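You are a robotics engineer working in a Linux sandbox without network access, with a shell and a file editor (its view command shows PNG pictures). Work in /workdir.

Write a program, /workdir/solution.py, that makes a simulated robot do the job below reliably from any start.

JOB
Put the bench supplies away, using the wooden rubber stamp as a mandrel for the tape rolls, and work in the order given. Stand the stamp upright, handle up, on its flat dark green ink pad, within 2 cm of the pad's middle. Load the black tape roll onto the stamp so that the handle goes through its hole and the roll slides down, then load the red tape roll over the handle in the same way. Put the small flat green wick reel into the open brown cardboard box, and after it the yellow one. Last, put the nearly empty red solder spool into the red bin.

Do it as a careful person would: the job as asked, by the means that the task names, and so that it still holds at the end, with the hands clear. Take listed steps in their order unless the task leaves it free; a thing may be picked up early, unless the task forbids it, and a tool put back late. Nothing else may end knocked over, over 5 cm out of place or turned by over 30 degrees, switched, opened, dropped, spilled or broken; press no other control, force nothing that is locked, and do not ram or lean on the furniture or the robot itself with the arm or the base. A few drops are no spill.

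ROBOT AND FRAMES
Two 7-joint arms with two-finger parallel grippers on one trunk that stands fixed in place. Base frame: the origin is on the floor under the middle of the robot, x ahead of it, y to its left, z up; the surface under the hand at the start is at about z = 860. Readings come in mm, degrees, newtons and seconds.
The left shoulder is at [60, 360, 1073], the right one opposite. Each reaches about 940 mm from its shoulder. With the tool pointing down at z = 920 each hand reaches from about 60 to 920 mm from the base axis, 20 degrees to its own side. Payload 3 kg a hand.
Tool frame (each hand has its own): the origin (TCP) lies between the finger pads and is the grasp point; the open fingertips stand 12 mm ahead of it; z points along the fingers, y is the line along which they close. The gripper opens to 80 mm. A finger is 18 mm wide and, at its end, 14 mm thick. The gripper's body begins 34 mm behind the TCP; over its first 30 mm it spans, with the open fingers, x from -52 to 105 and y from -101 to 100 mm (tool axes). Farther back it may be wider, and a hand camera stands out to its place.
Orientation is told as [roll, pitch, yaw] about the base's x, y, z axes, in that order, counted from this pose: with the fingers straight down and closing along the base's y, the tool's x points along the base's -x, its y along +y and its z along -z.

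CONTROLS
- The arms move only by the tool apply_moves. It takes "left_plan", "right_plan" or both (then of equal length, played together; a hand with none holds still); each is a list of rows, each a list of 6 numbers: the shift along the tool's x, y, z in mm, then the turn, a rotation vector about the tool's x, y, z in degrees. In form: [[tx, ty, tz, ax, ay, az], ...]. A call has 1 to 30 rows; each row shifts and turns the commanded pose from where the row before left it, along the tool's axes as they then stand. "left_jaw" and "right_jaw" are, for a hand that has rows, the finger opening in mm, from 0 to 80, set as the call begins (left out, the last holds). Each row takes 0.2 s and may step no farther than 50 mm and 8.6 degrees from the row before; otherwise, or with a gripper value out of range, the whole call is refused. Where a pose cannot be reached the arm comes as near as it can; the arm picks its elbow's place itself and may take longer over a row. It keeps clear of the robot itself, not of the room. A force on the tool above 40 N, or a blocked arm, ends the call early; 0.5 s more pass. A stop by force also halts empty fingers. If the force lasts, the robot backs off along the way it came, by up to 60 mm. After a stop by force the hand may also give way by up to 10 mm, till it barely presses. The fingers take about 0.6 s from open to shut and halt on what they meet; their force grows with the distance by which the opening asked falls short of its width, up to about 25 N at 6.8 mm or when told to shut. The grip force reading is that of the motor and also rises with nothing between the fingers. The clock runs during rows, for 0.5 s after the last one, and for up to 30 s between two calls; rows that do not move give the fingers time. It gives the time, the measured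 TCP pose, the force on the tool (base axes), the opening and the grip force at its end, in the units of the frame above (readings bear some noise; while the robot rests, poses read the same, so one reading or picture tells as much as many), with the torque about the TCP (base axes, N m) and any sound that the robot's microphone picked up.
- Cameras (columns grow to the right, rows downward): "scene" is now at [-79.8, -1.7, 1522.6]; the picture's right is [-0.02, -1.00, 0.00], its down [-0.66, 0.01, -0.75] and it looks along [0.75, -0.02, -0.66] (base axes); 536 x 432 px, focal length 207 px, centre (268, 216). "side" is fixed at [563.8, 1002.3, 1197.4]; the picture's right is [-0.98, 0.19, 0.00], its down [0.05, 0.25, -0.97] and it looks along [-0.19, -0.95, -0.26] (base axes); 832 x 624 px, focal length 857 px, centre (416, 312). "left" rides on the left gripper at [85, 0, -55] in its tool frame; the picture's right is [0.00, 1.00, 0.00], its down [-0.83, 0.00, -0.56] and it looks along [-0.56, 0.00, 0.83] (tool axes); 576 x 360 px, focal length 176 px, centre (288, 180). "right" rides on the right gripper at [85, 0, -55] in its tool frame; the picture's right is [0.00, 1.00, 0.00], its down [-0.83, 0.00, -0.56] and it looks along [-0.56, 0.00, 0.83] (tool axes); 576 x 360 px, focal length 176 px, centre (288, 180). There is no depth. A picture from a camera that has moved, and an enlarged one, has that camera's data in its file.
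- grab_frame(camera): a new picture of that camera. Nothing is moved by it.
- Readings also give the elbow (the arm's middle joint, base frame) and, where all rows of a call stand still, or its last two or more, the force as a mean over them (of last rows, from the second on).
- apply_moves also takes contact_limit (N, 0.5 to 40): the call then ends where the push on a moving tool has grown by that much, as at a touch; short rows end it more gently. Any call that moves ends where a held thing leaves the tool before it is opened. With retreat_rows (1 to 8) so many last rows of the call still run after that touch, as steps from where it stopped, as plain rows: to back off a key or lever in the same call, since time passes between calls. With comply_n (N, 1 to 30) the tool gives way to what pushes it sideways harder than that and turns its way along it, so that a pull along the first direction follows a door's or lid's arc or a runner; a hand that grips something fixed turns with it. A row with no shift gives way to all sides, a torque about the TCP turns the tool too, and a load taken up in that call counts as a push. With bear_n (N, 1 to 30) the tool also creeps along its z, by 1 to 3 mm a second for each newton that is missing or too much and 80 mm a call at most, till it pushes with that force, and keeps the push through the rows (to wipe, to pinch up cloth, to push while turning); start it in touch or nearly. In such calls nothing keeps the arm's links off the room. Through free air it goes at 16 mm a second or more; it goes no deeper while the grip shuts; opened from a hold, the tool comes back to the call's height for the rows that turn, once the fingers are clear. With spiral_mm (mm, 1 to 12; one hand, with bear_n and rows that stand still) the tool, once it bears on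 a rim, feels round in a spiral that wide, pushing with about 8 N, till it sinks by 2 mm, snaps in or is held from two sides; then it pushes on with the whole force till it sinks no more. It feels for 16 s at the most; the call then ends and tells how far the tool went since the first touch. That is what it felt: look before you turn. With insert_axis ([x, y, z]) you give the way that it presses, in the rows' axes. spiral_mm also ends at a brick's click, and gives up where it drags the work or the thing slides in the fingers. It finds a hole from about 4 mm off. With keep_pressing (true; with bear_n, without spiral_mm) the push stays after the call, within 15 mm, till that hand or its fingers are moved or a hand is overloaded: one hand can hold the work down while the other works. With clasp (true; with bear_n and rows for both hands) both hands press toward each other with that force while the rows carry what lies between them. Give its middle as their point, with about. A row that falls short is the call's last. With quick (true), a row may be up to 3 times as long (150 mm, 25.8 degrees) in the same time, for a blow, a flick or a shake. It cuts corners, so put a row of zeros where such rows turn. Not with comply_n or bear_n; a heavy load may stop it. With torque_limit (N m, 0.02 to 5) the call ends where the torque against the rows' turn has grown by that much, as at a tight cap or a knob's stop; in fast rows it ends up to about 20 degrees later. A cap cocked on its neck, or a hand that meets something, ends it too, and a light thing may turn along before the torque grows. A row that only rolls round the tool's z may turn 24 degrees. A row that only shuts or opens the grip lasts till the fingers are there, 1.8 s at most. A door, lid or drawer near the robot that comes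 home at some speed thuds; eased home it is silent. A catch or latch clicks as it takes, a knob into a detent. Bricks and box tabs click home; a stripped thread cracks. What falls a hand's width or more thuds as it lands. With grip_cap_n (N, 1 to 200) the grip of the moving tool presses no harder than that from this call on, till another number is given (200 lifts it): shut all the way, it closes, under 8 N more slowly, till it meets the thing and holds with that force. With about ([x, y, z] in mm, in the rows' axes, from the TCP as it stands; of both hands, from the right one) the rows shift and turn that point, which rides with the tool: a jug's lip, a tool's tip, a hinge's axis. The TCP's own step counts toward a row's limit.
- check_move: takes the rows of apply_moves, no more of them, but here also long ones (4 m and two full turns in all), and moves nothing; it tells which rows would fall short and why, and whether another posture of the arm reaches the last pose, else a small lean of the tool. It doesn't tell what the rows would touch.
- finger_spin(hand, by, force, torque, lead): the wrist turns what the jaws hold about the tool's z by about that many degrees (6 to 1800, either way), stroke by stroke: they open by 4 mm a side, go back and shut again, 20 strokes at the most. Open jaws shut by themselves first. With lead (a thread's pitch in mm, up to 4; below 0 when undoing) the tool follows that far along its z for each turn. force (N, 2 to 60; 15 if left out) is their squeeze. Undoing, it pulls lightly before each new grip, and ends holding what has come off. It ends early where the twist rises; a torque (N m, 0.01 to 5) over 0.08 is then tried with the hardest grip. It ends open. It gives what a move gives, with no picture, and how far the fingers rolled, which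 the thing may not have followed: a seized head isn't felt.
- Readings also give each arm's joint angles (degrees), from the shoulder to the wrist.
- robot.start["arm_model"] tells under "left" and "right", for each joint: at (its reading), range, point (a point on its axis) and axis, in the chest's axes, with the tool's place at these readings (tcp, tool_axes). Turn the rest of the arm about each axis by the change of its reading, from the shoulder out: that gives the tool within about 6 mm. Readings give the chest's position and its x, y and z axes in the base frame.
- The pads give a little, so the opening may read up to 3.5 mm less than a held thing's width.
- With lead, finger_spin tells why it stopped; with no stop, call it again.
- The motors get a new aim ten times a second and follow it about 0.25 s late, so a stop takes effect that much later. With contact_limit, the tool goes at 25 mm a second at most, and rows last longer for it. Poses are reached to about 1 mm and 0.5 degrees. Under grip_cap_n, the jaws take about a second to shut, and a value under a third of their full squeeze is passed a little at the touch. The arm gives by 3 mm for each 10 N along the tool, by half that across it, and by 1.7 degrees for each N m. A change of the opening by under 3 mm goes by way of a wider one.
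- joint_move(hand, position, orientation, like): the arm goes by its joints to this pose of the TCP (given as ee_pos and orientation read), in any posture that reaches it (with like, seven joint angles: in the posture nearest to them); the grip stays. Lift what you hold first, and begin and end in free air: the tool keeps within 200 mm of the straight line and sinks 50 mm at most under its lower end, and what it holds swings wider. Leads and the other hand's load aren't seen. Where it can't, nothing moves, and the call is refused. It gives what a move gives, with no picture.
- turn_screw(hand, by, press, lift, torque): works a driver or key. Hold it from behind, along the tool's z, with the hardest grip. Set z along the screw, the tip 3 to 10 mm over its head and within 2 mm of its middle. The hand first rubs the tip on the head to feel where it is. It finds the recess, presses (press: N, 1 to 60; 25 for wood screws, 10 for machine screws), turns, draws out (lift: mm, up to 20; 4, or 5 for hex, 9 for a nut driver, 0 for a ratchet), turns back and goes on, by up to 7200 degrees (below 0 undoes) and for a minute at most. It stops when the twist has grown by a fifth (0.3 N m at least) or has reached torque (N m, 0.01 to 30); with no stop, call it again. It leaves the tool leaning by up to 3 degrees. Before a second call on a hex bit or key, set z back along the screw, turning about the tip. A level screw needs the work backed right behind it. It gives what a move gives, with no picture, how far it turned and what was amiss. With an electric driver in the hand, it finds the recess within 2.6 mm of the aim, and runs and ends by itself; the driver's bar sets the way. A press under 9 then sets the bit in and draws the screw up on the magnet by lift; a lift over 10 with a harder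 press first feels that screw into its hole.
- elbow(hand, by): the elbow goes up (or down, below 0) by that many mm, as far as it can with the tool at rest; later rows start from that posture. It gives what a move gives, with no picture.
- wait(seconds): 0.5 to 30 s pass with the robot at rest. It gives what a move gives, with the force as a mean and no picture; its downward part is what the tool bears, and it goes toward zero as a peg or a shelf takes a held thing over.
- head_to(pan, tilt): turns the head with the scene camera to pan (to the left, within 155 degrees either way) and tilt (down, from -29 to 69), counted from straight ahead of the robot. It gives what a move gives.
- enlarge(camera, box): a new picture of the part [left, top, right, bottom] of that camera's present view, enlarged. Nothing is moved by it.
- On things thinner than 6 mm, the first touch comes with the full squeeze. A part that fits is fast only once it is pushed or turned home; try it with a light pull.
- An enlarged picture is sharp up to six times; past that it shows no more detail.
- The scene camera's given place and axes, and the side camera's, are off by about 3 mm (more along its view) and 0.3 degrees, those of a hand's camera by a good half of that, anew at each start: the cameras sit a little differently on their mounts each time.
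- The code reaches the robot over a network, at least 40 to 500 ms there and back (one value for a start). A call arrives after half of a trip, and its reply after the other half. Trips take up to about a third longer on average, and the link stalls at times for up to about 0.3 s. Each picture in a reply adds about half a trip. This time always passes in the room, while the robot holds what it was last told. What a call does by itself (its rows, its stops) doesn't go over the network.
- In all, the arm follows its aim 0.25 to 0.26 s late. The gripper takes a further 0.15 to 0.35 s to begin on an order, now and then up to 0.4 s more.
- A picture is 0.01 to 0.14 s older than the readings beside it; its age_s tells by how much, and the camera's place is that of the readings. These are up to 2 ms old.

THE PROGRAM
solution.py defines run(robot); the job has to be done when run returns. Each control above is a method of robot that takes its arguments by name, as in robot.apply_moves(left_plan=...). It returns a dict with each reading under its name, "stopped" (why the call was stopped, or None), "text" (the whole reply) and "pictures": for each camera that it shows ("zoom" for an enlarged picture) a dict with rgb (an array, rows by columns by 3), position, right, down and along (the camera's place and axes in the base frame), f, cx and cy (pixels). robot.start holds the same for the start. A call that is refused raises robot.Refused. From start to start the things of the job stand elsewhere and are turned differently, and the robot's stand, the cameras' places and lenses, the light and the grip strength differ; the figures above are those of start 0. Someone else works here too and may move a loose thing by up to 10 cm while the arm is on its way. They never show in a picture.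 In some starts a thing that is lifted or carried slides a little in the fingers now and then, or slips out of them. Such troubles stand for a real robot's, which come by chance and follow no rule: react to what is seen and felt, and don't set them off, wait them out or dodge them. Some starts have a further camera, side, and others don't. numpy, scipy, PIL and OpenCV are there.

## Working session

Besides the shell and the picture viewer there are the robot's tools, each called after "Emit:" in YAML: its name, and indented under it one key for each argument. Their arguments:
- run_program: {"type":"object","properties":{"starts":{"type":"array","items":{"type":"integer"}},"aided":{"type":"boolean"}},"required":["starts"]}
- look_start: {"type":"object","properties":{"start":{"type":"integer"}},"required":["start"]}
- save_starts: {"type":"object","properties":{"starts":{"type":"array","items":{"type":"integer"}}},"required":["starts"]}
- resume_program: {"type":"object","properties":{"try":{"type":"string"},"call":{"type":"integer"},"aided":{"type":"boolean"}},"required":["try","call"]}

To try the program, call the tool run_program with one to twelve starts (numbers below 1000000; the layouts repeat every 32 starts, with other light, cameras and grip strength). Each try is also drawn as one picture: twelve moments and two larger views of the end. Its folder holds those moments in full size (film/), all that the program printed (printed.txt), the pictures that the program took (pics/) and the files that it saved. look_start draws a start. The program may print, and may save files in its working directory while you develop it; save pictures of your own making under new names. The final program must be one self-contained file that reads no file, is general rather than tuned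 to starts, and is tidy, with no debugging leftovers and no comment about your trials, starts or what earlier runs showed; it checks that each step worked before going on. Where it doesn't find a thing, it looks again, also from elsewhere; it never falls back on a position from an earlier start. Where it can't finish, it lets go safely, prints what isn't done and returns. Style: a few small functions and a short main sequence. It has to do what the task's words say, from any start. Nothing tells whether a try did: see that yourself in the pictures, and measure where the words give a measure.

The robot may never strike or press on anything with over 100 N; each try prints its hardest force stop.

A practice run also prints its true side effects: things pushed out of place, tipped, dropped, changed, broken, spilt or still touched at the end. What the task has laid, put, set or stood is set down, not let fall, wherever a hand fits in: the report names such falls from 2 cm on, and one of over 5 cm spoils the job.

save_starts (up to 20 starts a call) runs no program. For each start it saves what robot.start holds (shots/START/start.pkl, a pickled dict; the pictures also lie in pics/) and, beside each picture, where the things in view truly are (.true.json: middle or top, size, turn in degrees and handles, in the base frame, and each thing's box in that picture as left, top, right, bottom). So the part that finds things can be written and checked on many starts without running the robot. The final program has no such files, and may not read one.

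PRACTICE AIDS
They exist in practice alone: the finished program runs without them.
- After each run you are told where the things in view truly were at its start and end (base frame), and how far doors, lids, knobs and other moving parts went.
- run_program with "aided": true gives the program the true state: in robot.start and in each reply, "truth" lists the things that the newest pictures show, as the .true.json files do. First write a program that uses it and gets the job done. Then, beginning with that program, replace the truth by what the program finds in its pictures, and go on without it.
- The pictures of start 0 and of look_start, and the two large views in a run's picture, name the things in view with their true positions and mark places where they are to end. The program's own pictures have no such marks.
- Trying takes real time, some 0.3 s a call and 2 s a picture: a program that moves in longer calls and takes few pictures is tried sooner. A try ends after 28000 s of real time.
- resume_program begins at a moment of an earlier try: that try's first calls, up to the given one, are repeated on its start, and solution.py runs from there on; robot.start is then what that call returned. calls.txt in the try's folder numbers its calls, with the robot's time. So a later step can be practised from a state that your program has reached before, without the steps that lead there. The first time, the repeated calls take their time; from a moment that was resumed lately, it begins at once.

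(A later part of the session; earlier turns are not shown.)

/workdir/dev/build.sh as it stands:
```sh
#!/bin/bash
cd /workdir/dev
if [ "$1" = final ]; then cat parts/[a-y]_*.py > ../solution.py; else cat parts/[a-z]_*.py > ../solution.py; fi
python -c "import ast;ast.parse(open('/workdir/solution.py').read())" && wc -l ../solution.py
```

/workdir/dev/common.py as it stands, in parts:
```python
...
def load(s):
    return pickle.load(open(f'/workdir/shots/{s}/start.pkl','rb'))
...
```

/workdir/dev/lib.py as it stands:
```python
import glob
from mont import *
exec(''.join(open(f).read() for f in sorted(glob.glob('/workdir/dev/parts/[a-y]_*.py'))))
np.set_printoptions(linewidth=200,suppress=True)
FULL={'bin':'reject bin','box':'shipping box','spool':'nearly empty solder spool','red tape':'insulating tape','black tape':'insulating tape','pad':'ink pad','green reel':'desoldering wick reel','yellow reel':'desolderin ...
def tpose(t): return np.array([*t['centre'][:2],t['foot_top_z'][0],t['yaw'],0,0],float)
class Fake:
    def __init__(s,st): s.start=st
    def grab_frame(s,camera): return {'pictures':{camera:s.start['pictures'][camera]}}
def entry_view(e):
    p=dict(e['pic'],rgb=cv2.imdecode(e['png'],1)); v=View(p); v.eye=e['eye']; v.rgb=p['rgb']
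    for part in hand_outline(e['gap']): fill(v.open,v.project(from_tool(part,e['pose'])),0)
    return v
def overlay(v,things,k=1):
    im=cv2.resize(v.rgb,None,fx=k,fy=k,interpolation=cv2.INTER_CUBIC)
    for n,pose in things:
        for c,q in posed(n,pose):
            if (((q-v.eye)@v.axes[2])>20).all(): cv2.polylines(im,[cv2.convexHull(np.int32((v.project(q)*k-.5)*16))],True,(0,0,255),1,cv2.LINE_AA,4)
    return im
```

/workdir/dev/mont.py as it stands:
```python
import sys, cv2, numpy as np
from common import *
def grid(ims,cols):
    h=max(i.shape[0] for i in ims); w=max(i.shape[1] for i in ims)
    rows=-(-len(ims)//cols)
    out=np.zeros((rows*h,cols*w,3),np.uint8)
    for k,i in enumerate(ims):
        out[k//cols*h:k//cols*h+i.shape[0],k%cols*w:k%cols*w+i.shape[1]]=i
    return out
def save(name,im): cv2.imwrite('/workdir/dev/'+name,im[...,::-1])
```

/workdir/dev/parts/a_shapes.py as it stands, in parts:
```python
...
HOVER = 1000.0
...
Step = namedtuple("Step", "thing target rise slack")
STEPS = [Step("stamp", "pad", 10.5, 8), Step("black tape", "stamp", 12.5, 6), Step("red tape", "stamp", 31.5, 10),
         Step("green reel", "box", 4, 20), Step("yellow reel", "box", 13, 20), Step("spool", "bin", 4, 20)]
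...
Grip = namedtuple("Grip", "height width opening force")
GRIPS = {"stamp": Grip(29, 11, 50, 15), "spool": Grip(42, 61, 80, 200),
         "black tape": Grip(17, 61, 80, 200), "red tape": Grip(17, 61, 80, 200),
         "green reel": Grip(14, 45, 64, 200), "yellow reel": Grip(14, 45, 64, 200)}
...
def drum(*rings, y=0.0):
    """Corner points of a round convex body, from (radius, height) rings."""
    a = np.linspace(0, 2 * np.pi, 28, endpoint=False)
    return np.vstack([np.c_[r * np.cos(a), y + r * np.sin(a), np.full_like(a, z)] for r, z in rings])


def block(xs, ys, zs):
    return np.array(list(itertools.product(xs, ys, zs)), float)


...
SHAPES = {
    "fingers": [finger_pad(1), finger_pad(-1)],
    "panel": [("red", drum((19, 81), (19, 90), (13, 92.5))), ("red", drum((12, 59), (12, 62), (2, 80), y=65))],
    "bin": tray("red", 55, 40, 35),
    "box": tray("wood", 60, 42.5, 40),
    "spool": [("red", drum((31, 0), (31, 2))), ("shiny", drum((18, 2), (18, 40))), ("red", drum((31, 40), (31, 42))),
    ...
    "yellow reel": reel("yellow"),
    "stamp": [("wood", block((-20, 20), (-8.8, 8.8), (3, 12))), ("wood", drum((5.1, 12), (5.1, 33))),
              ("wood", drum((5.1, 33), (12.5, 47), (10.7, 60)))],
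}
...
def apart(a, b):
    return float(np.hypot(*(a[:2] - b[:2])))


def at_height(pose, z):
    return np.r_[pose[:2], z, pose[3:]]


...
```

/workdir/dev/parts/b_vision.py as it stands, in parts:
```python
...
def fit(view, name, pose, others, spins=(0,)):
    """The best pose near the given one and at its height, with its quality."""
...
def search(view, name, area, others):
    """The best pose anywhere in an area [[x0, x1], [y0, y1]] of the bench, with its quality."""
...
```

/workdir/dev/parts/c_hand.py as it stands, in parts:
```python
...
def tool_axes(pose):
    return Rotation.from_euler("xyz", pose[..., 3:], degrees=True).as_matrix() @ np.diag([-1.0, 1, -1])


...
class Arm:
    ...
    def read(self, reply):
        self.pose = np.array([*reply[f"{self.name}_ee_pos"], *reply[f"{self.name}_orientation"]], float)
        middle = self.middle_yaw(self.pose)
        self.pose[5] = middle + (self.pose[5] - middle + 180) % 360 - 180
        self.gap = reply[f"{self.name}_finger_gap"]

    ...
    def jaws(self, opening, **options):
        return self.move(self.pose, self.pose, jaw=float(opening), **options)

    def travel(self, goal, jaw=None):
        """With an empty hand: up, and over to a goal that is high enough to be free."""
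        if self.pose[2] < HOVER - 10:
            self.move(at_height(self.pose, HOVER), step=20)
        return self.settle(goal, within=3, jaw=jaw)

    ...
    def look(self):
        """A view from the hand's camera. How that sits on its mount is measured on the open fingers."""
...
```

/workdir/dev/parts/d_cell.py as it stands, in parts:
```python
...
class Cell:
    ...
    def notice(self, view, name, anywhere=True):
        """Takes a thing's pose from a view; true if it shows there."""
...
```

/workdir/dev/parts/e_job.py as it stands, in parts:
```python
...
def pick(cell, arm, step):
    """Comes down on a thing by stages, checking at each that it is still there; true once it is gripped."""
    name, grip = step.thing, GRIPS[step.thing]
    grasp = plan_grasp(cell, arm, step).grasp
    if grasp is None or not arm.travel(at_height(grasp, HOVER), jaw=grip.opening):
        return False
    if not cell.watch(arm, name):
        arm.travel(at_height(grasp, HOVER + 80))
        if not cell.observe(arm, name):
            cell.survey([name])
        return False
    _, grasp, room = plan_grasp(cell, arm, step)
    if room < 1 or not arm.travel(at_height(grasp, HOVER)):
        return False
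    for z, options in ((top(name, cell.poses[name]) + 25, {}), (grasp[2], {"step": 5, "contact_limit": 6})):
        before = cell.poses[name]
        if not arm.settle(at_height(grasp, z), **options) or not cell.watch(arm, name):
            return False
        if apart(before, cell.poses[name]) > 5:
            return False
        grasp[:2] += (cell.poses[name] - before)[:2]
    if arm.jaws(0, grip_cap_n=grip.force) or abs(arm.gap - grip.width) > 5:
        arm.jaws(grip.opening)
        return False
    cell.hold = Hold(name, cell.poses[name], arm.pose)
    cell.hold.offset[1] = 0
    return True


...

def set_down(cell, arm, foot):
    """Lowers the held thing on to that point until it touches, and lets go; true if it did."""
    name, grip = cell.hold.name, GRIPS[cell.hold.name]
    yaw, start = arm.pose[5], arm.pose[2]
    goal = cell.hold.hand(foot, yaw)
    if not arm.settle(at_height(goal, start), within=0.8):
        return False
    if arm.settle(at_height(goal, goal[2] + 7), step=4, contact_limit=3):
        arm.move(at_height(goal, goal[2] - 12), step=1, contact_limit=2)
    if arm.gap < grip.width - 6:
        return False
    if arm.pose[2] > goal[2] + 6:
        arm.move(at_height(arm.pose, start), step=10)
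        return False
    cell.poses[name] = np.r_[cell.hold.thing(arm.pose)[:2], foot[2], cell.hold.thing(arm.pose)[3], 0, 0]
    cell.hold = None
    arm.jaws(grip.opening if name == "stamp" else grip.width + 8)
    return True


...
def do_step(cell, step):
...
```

```bash
cd /workdir/dev; cat > t_stamp.py <<'E'
from lib import *
import sys
E=[]
for s in (0,2,9,19):
    L=pickle.load(open(f'../runs/007_start{s}/log.pkl','rb'))
    mount={}
    n=0
    for i,e in enumerate(L):
        t=[t for t in e['truth'] if t['name']=='rubber stamp']
        if not t or t[0].get('tilt',0)>3: continue
        p=tpose(t[0])
        tapes=[x for x in e['truth'] if x['name']=='insulating tape' and np.hypot(*(np.array(x['centre'][:2])-p[:2]))<20]
        if tapes or apart(p,e['pose'])>160: continue
        n+=1
        if n>12: break
        E.append((s,i,e,p,entry_view(e)))
old=SHAPES['stamp']
foot=block((-20,20),(-8.8,8.8),(12,))
neck=("wood", drum((5.1, 12.1), (5.1, 33))); head=("wood", drum((5.1, 33), (12.5, 47), (10.7, 60)))
V={'old':old,
 'sides':[("wood",foot),("shiny",block((-20,20),(-8.8,8.8),(3,11.9))),neck,head],
 'sides+top':[("wood",foot),("shiny",block((-20,20),(-8.8,8.8),(3,11.9))),neck,head,("shiny",drum((10,60.1)))]}
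for s,i,e,p,v in E:
    line=f"{s:2d} #{i:2d} z{e['pose'][2]:5.0f} d{apart(p,e['pose']):4.0f} {'H' if e['held']=='stamp' else ' '}"
    for k,sh in V.items():
        SHAPES['stamp']=sh
        q,qu=fit(v,'stamp',p+[2,2,0,3,0,0],[])
        d=tool_axes(e['pose']).T@(q-p)[:3]
        line+=f" | {d[0]:5.1f} {d[1]:5.1f} {(q-p)[3]:4.0f} q{qu:.2f}"
    print(line)
E
python t_stamp.py
```

```text
 0 # 3 z  999 d   4   |   0.0   0.0    2 q0.91 |   0.3   0.1    1 q0.94 |   0.0   0.0    0 q0.92
 0 # 4 z  999 d   4   |  -0.5   0.2    1 q0.91 |   0.0   0.0   -2 q0.93 |   0.0   0.0    2 q0.91
 0 # 5 z  945 d   0   |  -1.2  -0.0   -2 q0.93 |  -1.0  -0.0   -2 q0.94 |  -1.0   0.2   -0 q0.93
 0 # 6 z  888 d   1   |  -1.8   0.2   -1 q0.94 |  -1.0   0.2   -1 q0.94 |  -1.3   0.5   -1 q0.94
 0 # 7 z  951 d   2 H |  -2.5   0.6    1 q0.98 |  -1.0   1.0    1 q1.00 |  -1.7   0.0   -3 q0.99
 0 # 8 z  950 d   1 H |  -1.7   1.0    1 q0.98 |   0.5   1.0   -5 q1.00 |  -0.2   1.3   -1 q1.00
 0 # 9 z 1000 d   1   |  -0.5  -0.2    0 q0.94 |   0.0   0.0    2 q0.95 |  -0.2   0.0    2 q0.94
 0 #13 z  962 d  50   |   0.0   0.0    0 q0.95 |   0.0   0.0   -0 q0.96 |   0.0   0.0   -1 q0.94
 2 # 2 z 1001 d   3   |   0.2   1.0   -3 q0.90 |   1.2   1.0   -1 q0.94 |   0.5   1.0   -4 q0.92
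 2 # 3 z  944 d   1   |  -0.3   0.7   -4 q0.92 |   0.5   1.0    0 q0.94 |  -0.0   1.0   -4 q0.92
 2 # 4 z  889 d   1   |  -0.5   0.7   -3 q0.94 |  -0.3   0.7   -3 q0.94 |  -0.0   0.7   -4 q0.94
 2 # 5 z  950 d   0 H |  -0.8   1.0   -1 q0.97 |   1.2   0.6   -1 q1.00 |   0.2   1.0   -4 q0.99
 2 # 6 z  950 d   0 H |  -1.0   1.0   -5 q0.97 |   0.7   1.0   -1 q1.00 |   0.2   1.0   -3 q0.99
 2 # 7 z  952 d   1 H |  -0.0   0.7   -5 q0.97 |   1.0   0.5   -5 q0.99 |   1.5   0.6   -5 q0.99
 2 # 8 z  999 d   1   |   0.2   1.5   -0 q0.93 |   0.4   1.8    0 q0.95 |   0.4   1.8   -1 q0.93
 2 # 9 z 1001 d 107   |  -1.2  -1.2    0 q0.90 |  -0.8  -0.8    0 q0.90 |  -0.9  -1.0   -0 q0.89
 2 #10 z  903 d 106   |  -2.6  -1.2   -2 q0.00 |  -1.9  -0.9   -4 q0.00 |  -2.2  -0.8   -4 q0.00
 2 #11 z  877 d 106   |  -1.2   2.6    3 q0.00 |  -1.2   2.6    3 q0.00 |  -1.2   2.6    3 q0.00
 2 #12 z  979 d  51   |  -0.4   0.7   -2 q0.94 |  -0.4   0.7   -1 q0.94 |  -0.4   0.7   -2 q0.92
 9 # 2 z 1001 d   4   |  -2.3  -1.6   -3 q0.90 |  -1.0  -1.4   -2 q0.94 |  -0.9  -1.1   -3 q0.92
 9 # 3 z  944 d   2   |  -2.7  -1.4   -3 q0.90 |  -2.2  -1.5   -5 q0.94 |  -1.8  -1.1   -3 q0.93
 9 # 4 z  889 d   4   |  -4.1  -1.0   -4 q0.87 |  -3.4  -1.1   -4 q0.95 |  -3.7  -1.1   -7 q0.95
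 9 # 5 z  948 d   3 H | -10.0  -0.8    1 q0.90 |  -3.0  -0.9   -7 q0.98 |  -4.0  -0.9   -9 q0.98
 9 # 6 z  948 d   3 H | -10.0  -0.8    1 q0.90 |  -3.3  -0.9   -7 q0.98 |  -4.0  -0.9   -9 q0.98
 9 # 7 z  948 d   3 H |  -9.5  -1.3    2 q0.91 |  -5.0  -1.4   -9 q0.98 |  -4.0  -1.4  -10 q0.98
 9 # 8 z 1001 d   3   |  -2.3  -0.9   -4 q0.91 |  -1.5  -0.7   -0 q0.95 |  -1.8  -0.9   -2 q0.94
 9 # 9 z 1000 d   1   |  -2.5  -0.4   -3 q0.91 |  -2.0  -0.5   -3 q0.95 |  -2.0  -0.5   -2 q0.94
 9 #10 z  955 d   3   |  -3.3  -0.7   -6 q0.91 |  -2.8  -0.4   -2 q0.96 |  -2.8  -0.4   -2 q0.95
 9 #11 z  900 d   4   |  -5.5  -0.8   -6 q0.88 |  -4.0  -0.9   -1 q0.95 |  -3.0  -0.7    1 q0.95
 9 #12 z  950 d   3 H |  -9.3  -2.6    0 q0.92 |  -4.1  -2.4   -7 q0.99 |  -2.8  -1.9   -4 q1.00
 9 #13 z  950 d   3 H |  -8.8  -2.6    0 q0.92 |  -3.1  -2.4   -5 q0.99 |  -2.5  -1.9   -3 q1.00
19 # 2 z 1000 d   2   |   1.0  -0.5   -2 q0.90 |   1.5  -0.2   -0 q0.94 |   1.2  -0.5   -2 q0.91
19 # 3 z 1000 d   2   |   0.7  -0.2   -3 q0.90 |   1.5  -0.2   -0 q0.94 |   1.2  -0.2   -3 q0.91
19 # 4 z  944 d   1   |  -0.7  -0.5   -4 q0.87 |   0.5  -0.2   -4 q0.94 |   0.5   0.0   -2 q0.93
19 # 5 z  890 d   0   |  -2.7  -0.5  -14 q0.85 |   0.0  -0.5   -5 q0.94 |  -0.5  -0.5   -6 q0.94
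19 # 6 z  989 d   1 H | -10.8  -1.4   -4 q0.85 |  -0.7  -1.7  -11 q0.99 |  -1.4  -1.4  -11 q0.98
19 # 7 z  988 d   1 H | -11.3  -1.1   -3 q0.84 |  -2.7  -1.4  -11 q0.99 |  -3.0  -1.4  -11 q0.99
19 # 8 z  999 d   1   |  -0.3  -0.7   -4 q0.90 |   0.2  -0.5   -2 q0.95 |   0.5  -0.5   -1 q0.95
19 # 9 z 1001 d   2   |  -0.8  -1.0   -4 q0.90 |   0.5  -0.5   -0 q0.95 |   0.5  -0.5    2 q0.94
19 #10 z  955 d   0   |  -0.5  -1.0   -6 q0.88 |   0.2  -0.8   -1 q0.95 |  -0.0  -1.0   -2 q0.95
19 #11 z  901 d   0   |  -3.9  -1.1  -10 q0.85 |  -1.0  -1.0   -2 q0.94 |  -1.0  -1.0   -3 q0.94
19 #12 z  901 d   0   |  -4.2  -0.9  -10 q0.85 |  -1.0  -0.5   -3 q0.94 |  -1.0  -0.5    0 q0.94
19 #13 z  990 d   1 H | -10.8  -1.4   -2 q0.82 |   1.0  -1.1   -3 q0.99 |   1.0  -1.1   -3 q1.00
```

```bash
cd /workdir/dev; python - <<'E'
import re
def sub(f,a,b):
    s=open(f).read(); assert s.count(a)==1,(f,a,s.count(a)); open(f,'w').write(s.replace(a,b))
sub('parts/a_shapes.py','Step("stamp", "pad", 10.5, 8)','Step("stamp", "pad", 10.5, 12)')
sub('parts/a_shapes.py','Grip(29, 11, 50, 15)','Grip(27.8, 11, 50, 12)')
sub('parts/a_shapes.py','''[("wood", block((-20, 20), (-8.8, 8.8), (3, 12))), ("wood", drum((5.1, 12), (5.1, 33))),
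              ("wood", drum((5.1, 33), (12.5, 47), (10.7, 60)))],''','''[("wood", block((-20, 20), (-8.8, 8.8), (12,))), ("shiny", block((-20, 20), (-8.8, 8.8), (3, 11.9))),
              ("wood", drum((5.1, 12), (5.1, 33))), ("wood", drum((5.1, 33), (12.5, 47), (10.7, 60)))],''')
sub('parts/e_job.py','at_height(grasp, HOVER), jaw=grip.opening):','at_height(grasp, HOVER), jaw=80):')
sub('parts/e_job.py','if room < 1 or not arm.travel(at_height(grasp, HOVER)):','if room < 1 or not arm.travel(at_height(grasp, HOVER), jaw=grip.opening):')
sub('parts/e_job.py','''    cell.hold = None
    arm.jaws(grip.opening if name == "stamp" else grip.width + 8)
    return True
''','''    let_go(cell, arm)
    return True
''')
sub('parts/e_job.py','''def set_down(''','''def let_go(cell, arm):
    """Opens the fingers. If the stamp goes along with one of them, it is gripped and let go again."""
    name, grip = cell.hold.name, GRIPS[cell.hold.name]
    cell.hold = None
    arm.jaws(grip.opening if name == "stamp" else grip.width + 8)
    for _ in range(8 if name == "stamp" else 0):
        if cell.notice(arm.look(), name, anywhere=False) and apart(cell.poses[name], arm.pose) < 10:
            break
        arm.jaws(0, grip_cap_n=6)
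        arm.jaws(grip.opening)


def set_down(''')
E
./build.sh
cat > events.py <<'E'
import sys,re,glob
for d in sorted(glob.glob(f'/workdir/runs/{sys.argv[1]}_start*'),key=lambda d:int(d.split('start')[1])):
    L=[l.rstrip() for l in open(d+'/printed.txt') if l.strip()]
    print('==',d.split('/')[-1],L[-1].strip(),'looks',sum(' look #' in l for l in L))
    step=''
    for i,l in enumerate(L):
        m=re.search(r"> do_step.*thing='([^']*)'",l)
        if m: step=m[1]
        s=re.sub(r'\s+',' ',l)
        s=re.sub(r"\[Step\(thing='([^']*)'.*",r'\1',s)
        if 'RESULT False' in l or 'left the tool' in l or 'the held' in l or 'EXCEPTION' in l or 'Not ' in l or '> survey' in l and i or '> put_aside' in l or 'passed its' in l or ('notice' in l and ' False ' in l and step) or 'NOTE' in l:
            print('  ',step,'|',s[:170])
        elif 'notice ' in l and step:
            m=re.search(r'ERR \[(.*?)\]',l)
            if m and max(abs(float(x)) for x in m[1].split())>4.5: print('  ',step,'| BIGERR',s[:150])
        elif 'notice_held' in l:
            m=re.search(r'ERR \[(.*?)\]',l)
            if m and max(abs(float(x)) for x in m[1].split())>3.5: print('  ',step,'| BIGERR',s[:150])
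E
```

```text
812 ../solution.py
```

Emit:
run_program:
  starts: [9,19,1,3,4,5,6,7,8,10]
  aided: true

```text
start 9: the program ran to its end; ended at 226 s after 175 calls; force stops 0; side effects: none; picture: runs/010_start9/film.png
truly, at the start (base frame, mm): rubber stamp middle [545.0, 81.0, 890.0], turned -131.0 degrees; ink pad middle [554.0, 262.0, 865.0], turned -20.0 degrees; insulating tape middle [698.0, 245.0, 869.0], turned 35.0 degrees; insulating tape middle [697.0, 106.0, 869.0], turned -113.0 degrees; desoldering wick reel middle [461.0, 46.0, 864.0], turned 76.0 degrees; shipping box middle [675.0, -91.0, 880.0], turned -116.0 degrees; desoldering wick reel middle [607.0, 21.0, 864.0], turned -171.0 degrees; nearly empty solder spool middle [492.0, -319.0, 881.0], turned 7.0 degrees; reject bin middle [603.0, -427.0, 877.0], turned 161.0 degrees; hold-down bar middle [808.0, 191.0, 944.0], slid to -0.1 (shut 0.0, open 14.0); belt switch middle [775.0, -345.0, 924.0], turned to 50.0 degrees (shut 0.0, open 100.0); stopper switch middle [775.0, -400.0, 924.0], turned to 0.0 degrees (shut 0.0, open 90.0); solar panel middle [872.0, 193.0, 918.0], turned -90.0 degrees; soldering pallet middle [872.0, 193.0, 914.0], turned -90.0 degrees; clamp switch middle [775.0, -455.0, 924.0], turned to 0.0 degrees (shut 0.0, open 90.0); reset button middle [775.0, -510.0, 917.0], slid to -0.0 (shut 0.0, open 4.0)
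truly, at the end (base frame, mm): rubber stamp middle [550.0, 264.0, 900.0], turned -122.0 degrees; ink pad middle [554.0, 262.0, 865.0], turned -20.0 degrees; insulating tape middle [550.0, 264.0, 893.0], turned 42.0 degrees; insulating tape middle [550.0, 265.0, 912.0], turned -112.0 degrees; desoldering wick reel middle [676.0, -93.0, 868.0], turned 75.0 degrees; shipping box middle [675.0, -91.0, 880.0], turned -116.0 degrees; desoldering wick reel middle [677.0, -91.0, 877.0], turned -162.0 degrees; nearly empty solder spool middle [605.0, -426.0, 885.0], turned 56.0 degrees; reject bin middle [603.0, -427.0, 877.0], turned 161.0 degrees; clamp switch middle [775.0, -455.0, 924.0], turned to 0.0 degrees (shut 0.0, open 90.0); reset button middle [775.0, -510.0, 917.0], slid to -0.0 (shut 0.0, open 4.0); stopper switch middle [775.0, -400.0, 924.0], turned to 0.0 degrees (shut 0.0, open 90.0); main switch middle [775.0, -565.0, 923.0], turned to 90.0 degrees (shut 0.0, open 90.0); emergency stop button middle [775.0, -630.0, 939.0], slid to 0.0 (shut 0.0, open 8.0); belt switch middle [775.0, -345.0, 924.0], turned to 50.0 degrees (shut 0.0, open 100.0)
truly, parts that move: hold-down bar slides from 0 (shut) to 14 (open) mm: -0.1 at the start, -0.1 to -0.1 on the way, -0.1 at the end; belt switch turns from 0 (shut) to 100 (open) degrees: 50 at the start, 50 to 50 on the way, 50 at the end; stopper switch turns from 0 (shut) to 90 (open) degrees: 0 at the start, 0 to 0 on the way, 0 at the end; clamp switch turns from 0 (shut) to 90 (open) degrees: 0 at the start, 0 to 0 on the way, 0 at the end; reset button slides from 0 (shut) to 4 (open) mm: -0 at the start, -0 to -0 on the way, -0 at the end; main switch turns from 0 (shut) to 90 (open) degrees: 90 at the start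, 90 to 90 on the way, 90 at the end; emergency stop button slides from 0 (shut) to 8 (open) mm: 0 at the start, 0 to 0 on the way, 0 at the end; rear brass brush turns from 0 (shut) to 360 (open) degrees: 0 at the start, 0 to 0 on the way, 0 at the end

start 19: the program ran to its end; ended at 222 s after 160 calls; force stops 0; side effects: none; picture: runs/010_start19/film.png
truly, at the start (base frame, mm): rubber stamp middle [629.0, 43.0, 890.0], turned -128.0 degrees; ink pad middle [689.0, 168.0, 865.0], turned 62.0 degrees; insulating tape middle [472.0, 299.0, 869.0], turned 54.0 degrees; insulating tape middle [632.0, 340.0, 869.0], turned 12.0 degrees; desoldering wick reel middle [660.0, -110.0, 864.0], turned -109.0 degrees; shipping box middle [545.0, -178.0, 880.0], turned -5.0 degrees; desoldering wick reel middle [459.0, 148.0, 864.0], turned -137.0 degrees; nearly empty solder spool middle [584.0, -272.0, 881.0], turned -90.0 degrees; reject bin middle [630.0, -435.0, 877.0], turned 109.0 degrees; hold-down bar middle [808.0, 191.0, 944.0], slid to -0.1 (shut 0.0, open 14.0); stopper rod middle [821.0, 256.0, 917.0], slid to -0.0 (shut 0.0, open 28.0); solar panel middle [872.0, 193.0, 918.0], turned -90.0 degrees; soldering pallet middle [872.0, 193.0, 914.0], turned -90.0 degrees; belt switch middle [775.0, -345.0, 924.0], turned to 50.0 degrees (shut 0.0, open 100.0); stopper switch middle [775.0, -400.0, 924.0], turned to 0.0 degrees (shut 0.0, open 90.0); clamp switch middle [775.0, -455.0, 924.0], turned to 0.0 degrees (shut 0.0, open 90.0)
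truly, at the end (base frame, mm): rubber stamp middle [687.0, 167.0, 900.0], turned -87.0 degrees; ink pad middle [689.0, 168.0, 865.0], turned 62.0 degrees; insulating tape middle [686.0, 167.0, 893.0], turned 95.0 degrees; insulating tape middle [686.0, 166.0, 912.0], turned 11.0 degrees; desoldering wick reel middle [544.0, -180.0, 868.0], turned -45.0 degrees; shipping box middle [545.0, -178.0, 880.0], turned -5.0 degrees; desoldering wick reel middle [544.0, -177.0, 877.0], turned 152.0 degrees; nearly empty solder spool middle [630.0, -434.0, 885.0], turned -122.0 degrees; reject bin middle [630.0, -435.0, 877.0], turned 109.0 degrees; clamp switch middle [775.0, -455.0, 924.0], turned to 0.0 degrees (shut 0.0, open 90.0); reset button middle [775.0, -510.0, 917.0], slid to -0.0 (shut 0.0, open 4.0); stopper switch middle [775.0, -400.0, 924.0], turned to 0.0 degrees (shut 0.0, open 90.0); main switch middle [775.0, -565.0, 923.0], turned to 90.0 degrees (shut 0.0, open 90.0); emergency stop button middle [775.0, -630.0, 939.0], slid to 0.0 (shut 0.0, open 8.0); belt switch middle [775.0, -345.0, 924.0], turned to 50.0 degrees (shut 0.0, open 100.0)
truly, parts that move: hold-down bar slides from 0 (shut) to 14 (open) mm: -0.1 at the start, -0.1 to -0.1 on the way, -0.1 at the end; stopper rod slides from 0 (shut) to 28 (open) mm: -0 at the start, -0 to -0 on the way, -0 at the end; belt switch turns from 0 (shut) to 100 (open) degrees: 50 at the start, 50 to 50 on the way, 50 at the end; stopper switch turns from 0 (shut) to 90 (open) degrees: 0 at the start, 0 to 0 on the way, 0 at the end; clamp switch turns from 0 (shut) to 90 (open) degrees: 0 at the start, 0 to 0 on the way, 0 at the end; reset button slides from 0 (shut) to 4 (open) mm: -0 at the start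, -0 to -0 on the way, -0 at the end; main switch turns from 0 (shut) to 90 (open) degrees: 90 at the start, 90 to 90 on the way, 90 at the end; emergency stop button slides from 0 (shut) to 8 (open) mm: 0 at the start, 0 to 0 on the way, 0 at the end

start 1: the program ran to its end; ended at 209 s after 168 calls; force stops 0; side effects: none; picture: runs/010_start1/film.png
truly, at the start (base frame, mm): rubber stamp middle [698.0, -29.0, 890.0], turned -63.0 degrees; ink pad middle [676.0, 78.0, 865.0], turned -119.0 degrees; insulating tape middle [581.0, 230.0, 869.0], turned 132.0 degrees; insulating tape middle [695.0, 265.0, 869.0], turned -86.0 degrees; desoldering wick reel middle [598.0, -35.0, 864.0], turned -4.0 degrees; shipping box middle [657.0, -161.0, 880.0], turned -145.0 degrees; desoldering wick reel middle [497.0, -82.0, 864.0], turned 31.0 degrees; nearly empty solder spool middle [476.0, -257.0, 881.0], turned -149.0 degrees; reject bin middle [561.0, -464.0, 877.0], turned -160.0 degrees; hold-down bar middle [808.0, 141.0, 944.0], slid to -0.1 (shut 0.0, open 14.0); solar panel middle [872.0, 143.0, 918.0], turned -90.0 degrees; soldering pallet middle [872.0, 143.0, 914.0], turned -90.0 degrees; belt switch middle [775.0, -395.0, 924.0], turned to 50.0 degrees (shut 0.0, open 100.0)
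truly, at the end (base frame, mm): rubber stamp middle [673.0, 77.0, 900.0], turned -71.0 degrees; ink pad middle [676.0, 78.0, 865.0], turned -119.0 degrees; insulating tape middle [674.0, 78.0, 893.0], turned 131.0 degrees; insulating tape middle [674.0, 77.0, 912.0], turned -87.0 degrees; desoldering wick reel middle [655.0, -162.0, 868.0], turned 38.0 degrees; shipping box middle [657.0, -161.0, 880.0], turned -145.0 degrees; desoldering wick reel middle [657.0, -162.0, 877.0], turned 7.0 degrees; nearly empty solder spool middle [561.0, -465.0, 885.0], turned 170.0 degrees; reject bin middle [561.0, -464.0, 877.0], turned -160.0 degrees; clamp switch middle [775.0, -505.0, 924.0], turned to 0.0 degrees (shut 0.0, open 90.0); stopper switch middle [775.0, -450.0, 924.0], turned to 0.0 degrees (shut 0.0, open 90.0); belt switch middle [775.0, -395.0, 924.0], turned to 50.0 degrees (shut 0.0, open 100.0); reset button middle [775.0, -560.0, 917.0], slid to -0.0 (shut 0.0, open 4.0); main switch middle [775.0, -615.0, 923.0], turned to 90.0 degrees (shut 0.0, open 90.0)
truly, parts that move: hold-down bar slides from 0 (shut) to 14 (open) mm: -0.1 at the start, -0.1 to -0.1 on the way, -0.1 at the end; belt switch turns from 0 (shut) to 100 (open) degrees: 50 at the start, 50 to 50 on the way, 50 at the end; stopper switch turns from 0 (shut) to 90 (open) degrees: 0 at the start, 0 to 0 on the way, 0 at the end; clamp switch turns from 0 (shut) to 90 (open) degrees: 0 at the start, 0 to 0 on the way, 0 at the end; reset button slides from 0 (shut) to 4 (open) mm: -0 at the start, -0 to -0 on the way, -0 at the end; main switch turns from 0 (shut) to 90 (open) degrees: 90 at the start, 90 to 90 on the way, 90 at the end; dross drawer slides from 0 (shut) to 42 (open)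 mm: 0 at the start, 0 to 0 on the way, 0 at the end; rear brass brush turns from 0 (shut) to 360 (open) degrees: 0 at the start, 0 to 0 on the way, 0 at the end

start 3: the program ran to its end; ended at 277 s after 169 calls; force stops 0; side effects: none; picture: runs/010_start3/film.png
truly, at the start (base frame, mm): rubber stamp middle [689.0, -34.0, 890.0], turned -21.0 degrees; ink pad middle [656.0, 188.0, 865.0], turned -113.0 degrees; insulating tape middle [608.0, 398.0, 869.0], turned -115.0 degrees; insulating tape middle [479.0, 241.0, 869.0], turned -22.0 degrees; desoldering wick reel middle [663.0, 72.0, 864.0], turned -41.0 degrees; shipping box middle [650.0, -250.0, 880.0], turned -2.0 degrees; desoldering wick reel middle [613.0, -39.0, 864.0], turned 124.0 degrees; nearly empty solder spool middle [534.0, -335.0, 881.0], turned 115.0 degrees; reject bin middle [559.0, -462.0, 877.0], turned 9.0 degrees; hold-down bar middle [808.0, 241.0, 944.0], slid to -0.1 (shut 0.0, open 14.0); solar panel middle [872.0, 243.0, 918.0], turned -90.0 degrees; soldering pallet middle [872.0, 243.0, 914.0], turned -90.0 degrees; belt switch middle [775.0, -295.0, 924.0], turned to 50.0 degrees (shut 0.0, open 100.0); stopper switch middle [775.0, -350.0, 924.0], turned to 0.0 degrees (shut 0.0, open 90.0)
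truly, at the end (base frame, mm): rubber stamp middle [654.0, 186.0, 900.0], turned -20.0 degrees; ink pad middle [656.0, 188.0, 865.0], turned -113.0 degrees; insulating tape middle [655.0, 185.0, 893.0], turned -115.0 degrees; insulating tape middle [655.0, 186.0, 912.0], turned -22.0 degrees; desoldering wick reel middle [649.0, -250.0, 868.0], turned -61.0 degrees; shipping box middle [650.0, -250.0, 880.0], turned -2.0 degrees; desoldering wick reel middle [651.0, -250.0, 877.0], turned -175.0 degrees; nearly empty solder spool middle [560.0, -463.0, 885.0], turned 65.0 degrees; reject bin middle [559.0, -462.0, 877.0], turned 9.0 degrees; main switch middle [775.0, -515.0, 923.0], turned to 90.0 degrees (shut 0.0, open 90.0); emergency stop button middle [775.0, -580.0, 939.0], slid to 0.0 (shut 0.0, open 8.0); reset button middle [775.0, -460.0, 917.0], slid to -0.0 (shut 0.0, open 4.0); clamp switch middle [775.0, -405.0, 924.0], turned to 0.0 degrees (shut 0.0, open 90.0); stopper switch middle [775.0, -350.0, 924.0], turned to 0.0 degrees (shut 0.0, open 90.0)
truly, parts that move: hold-down bar slides from 0 (shut) to 14 (open) mm: -0.1 at the start, -0.1 to -0.1 on the way, -0.1 at the end; belt switch turns from 0 (shut) to 100 (open) degrees: 50 at the start, 50 to 50 on the way, 50 at the end; stopper switch turns from 0 (shut) to 90 (open) degrees: 0 at the start, 0 to 0 on the way, 0 at the end; clamp switch turns from 0 (shut) to 90 (open) degrees: 0 at the start, 0 to 0 on the way, 0 at the end; reset button slides from 0 (shut) to 4 (open) mm: -0 at the start, -0 to -0 on the way, -0 at the end; main switch turns from 0 (shut) to 90 (open) degrees: 90 at the start, 90 to 90 on the way, 90 at the end; emergency stop button slides from 0 (shut) to 8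 (open) mm: 0 at the start, 0 to 0 on the way, 0 at the end; dross drawer slides from 0 (shut) to 42 (open) mm: 0 at the start, 0 to 0 on the way, 0 at the end

start 4: the program ran to its end; ended at 285 s after 208 calls; force stops 0; side effects: none; picture: runs/010_start4/film.png
truly, at the start (base frame, mm): rubber stamp middle [541.0, 24.0, 890.0], turned 147.0 degrees; ink pad middle [692.0, -16.0, 865.0], turned 69.0 degrees; insulating tape middle [605.0, 299.0, 869.0], turned 86.0 degrees; insulating tape middle [588.0, 408.0, 869.0], turned -46.0 degrees; desoldering wick reel middle [613.0, 108.0, 864.0], turned -32.0 degrees; shipping box middle [726.0, -148.0, 880.0], turned -2.0 degrees; desoldering wick reel middle [606.0, -3.0, 864.0], turned 164.0 degrees; nearly empty solder spool middle [541.0, -321.0, 881.0], turned 70.0 degrees; reject bin middle [711.0, -317.0, 877.0], turned 105.0 degrees; hold-down bar middle [858.0, 191.0, 944.0], slid to -0.1 (shut 0.0, open 14.0); stopper rod middle [871.0, 256.0, 917.0], slid to -0.0 (shut 0.0, open 28.0); belt switch middle [825.0, -345.0, 924.0], turned to 50.0 degrees (shut 0.0, open 100.0)
truly, at the end (base frame, mm): rubber stamp middle [693.0, -15.0, 900.0], turned 151.0 degrees; ink pad middle [692.0, -16.0, 865.0], turned 69.0 degrees; insulating tape middle [691.0, -15.0, 893.0], turned 130.0 degrees; insulating tape middle [694.0, -16.0, 912.0], turned -47.0 degrees; desoldering wick reel middle [727.0, -148.0, 868.0], turned 85.0 degrees; shipping box middle [726.0, -148.0, 880.0], turned -2.0 degrees; desoldering wick reel middle [728.0, -149.0, 877.0], turned 141.0 degrees; nearly empty solder spool middle [713.0, -317.0, 885.0], turned 114.0 degrees; reject bin middle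 [711.0, -317.0, 877.0], turned 105.0 degrees
truly, parts that move: hold-down bar slides from 0 (shut) to 14 (open) mm: -0.1 at the start, -0.1 to -0.1 on the way, -0.1 at the end; stopper rod slides from 0 (shut) to 28 (open) mm: -0 at the start, -0 to -0 on the way, -0 at the end; belt switch turns from 0 (shut) to 100 (open) degrees: 50 at the start, 50 to 50 on the way, 50 at the end; stopper switch turns from 0 (shut) to 90 (open) degrees: 0 at the start, 0 to 0 on the way, 0 at the end; clamp switch turns from 0 (shut) to 90 (open) degrees: 0 at the start, 0 to 0 on the way, 0 at the end; reset button slides from 0 (shut) to 4 (open) mm: -0 at the start, -0 to -0 on the way, -0 at the end; main switch turns from 0 (shut) to 90 (open) degrees: 90 at the start, 90 to 90 on the way, 90 at the end; dross drawer slides from 0 (shut) to 42 (open) mm: 0 at the start, 0 to 0 on the way, 0 at the end

start 5: the program ran to its end; ended at 218 s after 148 calls; force stops 0; side effects: none; picture: runs/010_start5/film.png
truly, at the start (base frame, mm): rubber stamp middle [580.0, 276.0, 890.0], turned 149.0 degrees; ink pad middle [666.0, 85.0, 865.0], turned -14.0 degrees; insulating tape middle [723.0, 275.0, 869.0], turned -12.0 degrees; insulating tape middle [608.0, 362.0, 869.0], turned -83.0 degrees; desoldering wick reel middle [721.0, -5.0, 864.0], turned -179.0 degrees; shipping box middle [591.0, -170.0, 880.0], turned 115.0 degrees; desoldering wick reel middle [605.0, -3.0, 864.0], turned -34.0 degrees; nearly empty solder spool middle [509.0, -321.0, 881.0], turned 16.0 degrees; reject bin middle [664.0, -482.0, 877.0], turned -163.0 degrees; hold-down bar middle [858.0, 191.0, 944.0], slid to -0.1 (shut 0.0, open 14.0); belt switch middle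 [825.0, -345.0, 924.0], turned to 50.0 degrees (shut 0.0, open 100.0); stopper switch middle [825.0, -400.0, 924.0], turned to 0.0 degrees (shut 0.0, open 90.0); solar panel middle [922.0, 193.0, 918.0], turned -90.0 degrees; soldering pallet middle [922.0, 193.0, 914.0], turned -90.0 degrees; clamp switch middle [825.0, -455.0, 924.0], turned to 0.0 degrees (shut 0.0, open 90.0)
truly, at the end (base frame, mm): rubber stamp middle [665.0, 85.0, 900.0], turned 103.0 degrees; ink pad middle [666.0, 85.0, 865.0], turned -14.0 degrees; insulating tape middle [664.0, 85.0, 893.0], turned -9.0 degrees; insulating tape middle [666.0, 85.0, 912.0], turned -82.0 degrees; desoldering wick reel middle [590.0, -170.0, 868.0], turned -166.0 degrees; shipping box middle [591.0, -170.0, 880.0], turned 115.0 degrees; desoldering wick reel middle [591.0, -170.0, 877.0], turned -8.0 degrees; nearly empty solder spool middle [663.0, -482.0, 885.0], turned -35.0 degrees; reject bin middle [664.0, -482.0, 877.0], turned -163.0 degrees
truly, parts that move: hold-down bar slides from 0 (shut) to 14 (open) mm: -0.1 at the start, -0.1 to -0.1 on the way, -0.1 at the end; belt switch turns from 0 (shut) to 100 (open) degrees: 50 at the start, 50 to 50 on the way, 50 at the end; stopper switch turns from 0 (shut) to 90 (open) degrees: 0 at the start, 0 to 0 on the way, 0 at the end; clamp switch turns from 0 (shut) to 90 (open) degrees: 0 at the start, 0 to 0 on the way, 0 at the end; reset button slides from 0 (shut) to 4 (open) mm: -0 at the start, -0 to -0 on the way, -0 at the end; main switch turns from 0 (shut) to 90 (open) degrees: 90 at the start, 90 to 90 on the way, 90 at the end; spares cupboard door turns from 0 (shut) to 110 (open) degrees: 0 at the start, 0 to 0 on the way, 0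 at the end; dross drawer slides from 0 (shut) to 42 (open) mm: 0 at the start, 0 to 0 on the way, 0 at the end

start 6: the program ran to its end; ended at 242 s after 191 calls; force stops 0; side effects: none; picture: runs/010_start6/film.png
truly, at the start (base frame, mm): rubber stamp middle [724.0, -57.0, 890.0], turned -138.0 degrees; ink pad middle [666.0, 103.0, 865.0], turned 92.0 degrees; insulating tape middle [511.0, 308.0, 869.0], turned -161.0 degrees; insulating tape middle [692.0, 324.0, 869.0], turned -106.0 degrees; desoldering wick reel middle [657.0, -6.0, 864.0], turned -110.0 degrees; shipping box middle [719.0, -260.0, 880.0], turned -177.0 degrees; desoldering wick reel middle [551.0, 18.0, 864.0], turned 58.0 degrees; nearly empty solder spool middle [580.0, -147.0, 881.0], turned 157.0 degrees; reject bin middle [569.0, -413.0, 877.0], turned 116.0 degrees; belt switch middle [825.0, -345.0, 924.0], turned to 50.0 degrees (shut 0.0, open 100.0); hold-down bar middle [858.0, 191.0, 944.0], slid to -0.1 (shut 0.0, open 14.0); stopper switch middle [825.0, -400.0, 924.0], turned to 0.0 degrees (shut 0.0, open 90.0); stopper rod middle [871.0, 256.0, 917.0], slid to -0.0 (shut 0.0, open 28.0); clamp switch middle [825.0, -455.0, 924.0], turned to 0.0 degrees (shut 0.0, open 90.0); solar panel middle [922.0, 193.0, 918.0], turned -90.0 degrees; soldering pallet middle [922.0, 193.0, 914.0], turned -90.0 degrees
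truly, at the end (base frame, mm): rubber stamp middle [662.0, 103.0, 900.0], turned -115.0 degrees; ink pad middle [666.0, 103.0, 865.0], turned 92.0 degrees; insulating tape middle [661.0, 103.0, 893.0], turned -158.0 degrees; insulating tape middle [662.0, 103.0, 912.0], turned -103.0 degrees; desoldering wick reel middle [717.0, -259.0, 868.0], turned -122.0 degrees; shipping box middle [719.0, -260.0, 880.0], turned -177.0 degrees; desoldering wick reel middle [719.0, -260.0, 877.0], turned -6.0 degrees; nearly empty solder spool middle [570.0, -414.0, 885.0], turned 153.0 degrees; reject bin middle [569.0, -413.0, 877.0], turned 116.0 degrees
truly, parts that move: belt switch turns from 0 (shut) to 100 (open) degrees: 50 at the start, 50 to 50 on the way, 50 at the end; hold-down bar slides from 0 (shut) to 14 (open) mm: -0.1 at the start, -0.1 to -0.1 on the way, -0.1 at the end; stopper switch turns from 0 (shut) to 90 (open) degrees: 0 at the start, 0 to 0 on the way, 0 at the end; stopper rod slides from 0 (shut) to 28 (open) mm: -0 at the start, -0 to -0 on the way, -0 at the end; clamp switch turns from 0 (shut) to 90 (open) degrees: 0 at the start, 0 to 0 on the way, 0 at the end; reset button slides from 0 (shut) to 4 (open) mm: -0 at the start, -0 to -0 on the way, -0 at the end; main switch turns from 0 (shut) to 90 (open) degrees: 90 at the start, 90 to 90 on the way, 90 at the end; dross drawer slides from 0 (shut) to 42 (open) mm: 0 at the start, 0 to 0 on the way, 0 at the end

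start 7: the program ran to its end; ended at 254 s after 174 calls; force stops 0; side effects: none; picture: runs/010_start7/film.png
truly, at the start (base frame, mm): rubber stamp middle [572.0, -25.0, 890.0], turned -174.0 degrees; ink pad middle [545.0, 234.0, 865.0], turned -3.0 degrees; insulating tape middle [684.0, 216.0, 869.0], turned -80.0 degrees; insulating tape middle [580.0, 377.0, 869.0], turned -66.0 degrees; desoldering wick reel middle [663.0, -23.0, 864.0], turned 105.0 degrees; shipping box middle [645.0, -201.0, 880.0], turned -20.0 degrees; desoldering wick reel middle [463.0, -279.0, 864.0], turned 156.0 degrees; nearly empty solder spool middle [458.0, -158.0, 881.0], turned -106.0 degrees; reject bin middle [568.0, -469.0, 877.0], turned 63.0 degrees; belt switch middle [775.0, -345.0, 924.0], turned to 50.0 degrees (shut 0.0, open 100.0); hold-down bar middle [808.0, 191.0, 944.0], slid to -0.1 (shut 0.0, open 14.0); stopper switch middle [775.0, -400.0, 924.0], turned to 0.0 degrees (shut 0.0, open 90.0); clamp switch middle [775.0, -455.0, 924.0], turned to 0.0 degrees (shut 0.0, open 90.0); reset button middle [775.0, -510.0, 917.0], slid to -0.0 (shut 0.0, open 4.0); solar panel middle [872.0, 193.0, 918.0], turned -90.0 degrees; soldering pallet middle [872.0, 193.0, 914.0], turned -90.0 degrees
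truly, at the end (base frame, mm): rubber stamp middle [544.0, 234.0, 900.0], turned -156.0 degrees; ink pad middle [545.0, 234.0, 865.0], turned -2.0 degrees; insulating tape middle [543.0, 233.0, 893.0], turned -81.0 degrees; insulating tape middle [544.0, 234.0, 912.0], turned -88.0 degrees; desoldering wick reel middle [645.0, -202.0, 868.0], turned 121.0 degrees; shipping box middle [645.0, -201.0, 880.0], turned -20.0 degrees; desoldering wick reel middle [644.0, -201.0, 877.0], turned 150.0 degrees; nearly empty solder spool middle [567.0, -469.0, 885.0], turned -105.0 degrees; reject bin middle [568.0, -469.0, 877.0], turned 63.0 degrees; clamp switch middle [775.0, -455.0, 924.0], turned to 0.0 degrees (shut 0.0, open 90.0); reset button middle [775.0, -510.0, 917.0], slid to -0.0 (shut 0.0, open 4.0); stopper switch middle [775.0, -400.0, 924.0], turned to 0.0 degrees (shut 0.0, open 90.0); main switch middle [775.0, -565.0, 923.0], turned to 90.0 degrees (shut 0.0, open 90.0); emergency stop button middle [775.0, -630.0, 939.0], slid to 0.0 (shut 0.0, open 8.0); belt switch middle [775.0, -345.0, 924.0], turned to 50.0 degrees (shut 0.0, open 100.0)
truly, parts that move: belt switch turns from 0 (shut) to 100 (open) degrees: 50 at the start, 50 to 50 on the way, 50 at the end; hold-down bar slides from 0 (shut) to 14 (open) mm: -0.1 at the start, -0.1 to -0.1 on the way, -0.1 at the end; stopper switch turns from 0 (shut) to 90 (open) degrees: 0 at the start, 0 to 0 on the way, 0 at the end; clamp switch turns from 0 (shut) to 90 (open) degrees: 0 at the start, 0 to 0 on the way, 0 at the end; reset button slides from 0 (shut) to 4 (open) mm: -0 at the start, -0 to -0 on the way, -0 at the end; main switch turns from 0 (shut) to 90 (open) degrees: 90 at the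 start, 90 to 90 on the way, 90 at the end; emergency stop button slides from 0 (shut) to 8 (open) mm: 0 at the start, 0 to 0 on the way, 0 at the end; rear brass brush turns from 0 (shut) to 360 (open) degrees: 0 at the start, 0 to 0 on the way, 0 at the end

start 8: the program ran to its end; ended at 209 s after 155 calls; force stops 0; side effects: none; picture: runs/010_start8/film.png
truly, at the start (base frame, mm): rubber stamp middle [713.0, 86.0, 890.0], turned 14.0 degrees; ink pad middle [513.0, 175.0, 865.0], turned 21.0 degrees; insulating tape middle [655.0, 421.0, 869.0], turned -26.0 degrees; insulating tape middle [525.0, 468.0, 869.0], turned 23.0 degrees; desoldering wick reel middle [666.0, -17.0, 864.0], turned 137.0 degrees; shipping box middle [735.0, -141.0, 880.0], turned 18.0 degrees; desoldering wick reel middle [622.0, 200.0, 864.0], turned 117.0 degrees; nearly empty solder spool middle [565.0, 48.0, 881.0], turned -35.0 degrees; reject bin middle [620.0, -380.0, 877.0], turned 34.0 degrees; belt switch middle [825.0, -295.0, 924.0], turned to 50.0 degrees (shut 0.0, open 100.0); stopper switch middle [825.0, -350.0, 924.0], turned to 0.0 degrees (shut 0.0, open 90.0); clamp switch middle [825.0, -405.0, 924.0], turned to 0.0 degrees (shut 0.0, open 90.0)
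truly, at the end (base frame, mm): rubber stamp middle [513.0, 176.0, 900.0], turned -16.0 degrees; ink pad middle [513.0, 175.0, 865.0], turned 21.0 degrees; insulating tape middle [513.0, 176.0, 893.0], turned -49.0 degrees; insulating tape middle [515.0, 176.0, 912.0], turned 23.0 degrees; desoldering wick reel middle [733.0, -140.0, 868.0], turned 119.0 degrees; shipping box middle [735.0, -141.0, 880.0], turned 18.0 degrees; desoldering wick reel middle [734.0, -141.0, 877.0], turned 78.0 degrees; nearly empty solder spool middle [621.0, -379.0, 885.0], turned -36.0 degrees; reject bin middle [620.0, -380.0, 877.0], turned 34.0 degrees
truly, parts that move: belt switch turns from 0 (shut) to 100 (open) degrees: 50 at the start, 50 to 50 on the way, 50 at the end; stopper switch turns from 0 (shut) to 90 (open) degrees: 0 at the start, 0 to 0 on the way, 0 at the end; clamp switch turns from 0 (shut) to 90 (open) degrees: 0 at the start, 0 to 0 on the way, 0 at the end; reset button slides from 0 (shut) to 4 (open) mm: -0 at the start, -0 to -0 on the way, -0 at the end; main switch turns from 0 (shut) to 90 (open) degrees: 90 at the start, 90 to 90 on the way, 90 at the end; emergency stop button slides from 0 (shut) to 8 (open) mm: 0 at the start, 0 to 0 on the way, 0 at the end; hold-down bar slides from 0 (shut) to 14 (open) mm: -0.1 at the start, -0.1 to -0.1 on the way, -0.1 at the end; stopper rod slides from 0 (shut) to 28 (open) mm: -0 at the start, -0 to -0 on the way, -0 at the end

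start 10: the program ran to its end; ended at 214 s after 159 calls; force stops 0; side effects: none; picture: runs/010_start10/film.png
truly, at the start (base frame, mm): rubber stamp middle [694.0, 69.0, 890.0], turned -44.0 degrees; ink pad middle [560.0, 146.0, 865.0], turned 129.0 degrees; insulating tape middle [660.0, 407.0, 869.0], turned 139.0 degrees; insulating tape middle [633.0, 241.0, 869.0], turned -10.0 degrees; desoldering wick reel middle [702.0, 142.0, 864.0], turned 30.0 degrees; shipping box middle [678.0, -95.0, 880.0], turned 179.0 degrees; desoldering wick reel middle [601.0, 46.0, 864.0], turned 16.0 degrees; nearly empty solder spool middle [668.0, -187.0, 881.0], turned -96.0 degrees; reject bin middle [653.0, -429.0, 877.0], turned -107.0 degrees; belt switch middle [825.0, -295.0, 924.0], turned to 50.0 degrees (shut 0.0, open 100.0); stopper switch middle [825.0, -350.0, 924.0], turned to 0.0 degrees (shut 0.0, open 90.0); clamp switch middle [825.0, -405.0, 924.0], turned to 0.0 degrees (shut 0.0, open 90.0)
truly, at the end (base frame, mm): rubber stamp middle [560.0, 145.0, 900.0], turned -39.0 degrees; ink pad middle [560.0, 146.0, 865.0], turned 129.0 degrees; insulating tape middle [560.0, 147.0, 893.0], turned 116.0 degrees; insulating tape middle [561.0, 145.0, 912.0], turned -16.0 degrees; desoldering wick reel middle [676.0, -96.0, 868.0], turned 62.0 degrees; shipping box middle [678.0, -95.0, 880.0], turned 179.0 degrees; desoldering wick reel middle [678.0, -95.0, 877.0], turned 102.0 degrees; nearly empty solder spool middle [654.0, -429.0, 885.0], turned -167.0 degrees; reject bin middle [653.0, -429.0, 877.0], turned -107.0 degrees
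truly, parts that move: belt switch turns from 0 (shut) to 100 (open) degrees: 50 at the start, 50 to 50 on the way, 50 at the end; stopper switch turns from 0 (shut) to 90 (open) degrees: 0 at the start, 0 to 0 on the way, 0 at the end; clamp switch turns from 0 (shut) to 90 (open) degrees: 0 at the start, 0 to 0 on the way, 0 at the end; reset button slides from 0 (shut) to 4 (open) mm: -0 at the start, -0 to -0 on the way, -0 at the end; main switch turns from 0 (shut) to 90 (open) degrees: 90 at the start, 90 to 90 on the way, 90 at the end; emergency stop button slides from 0 (shut) to 8 (open) mm: 0 at the start, 0 to 0 on the way, 0 at the end; hold-down bar slides from 0 (shut) to 14 (open) mm: -0.1 at the start, -0.1 to -0.1 on the way, -0.1 at the end; stopper rod slides from 0 (shut) to 28 (open) mm: -0 at the start, -0 to -0 on the way, -0 at the end
```

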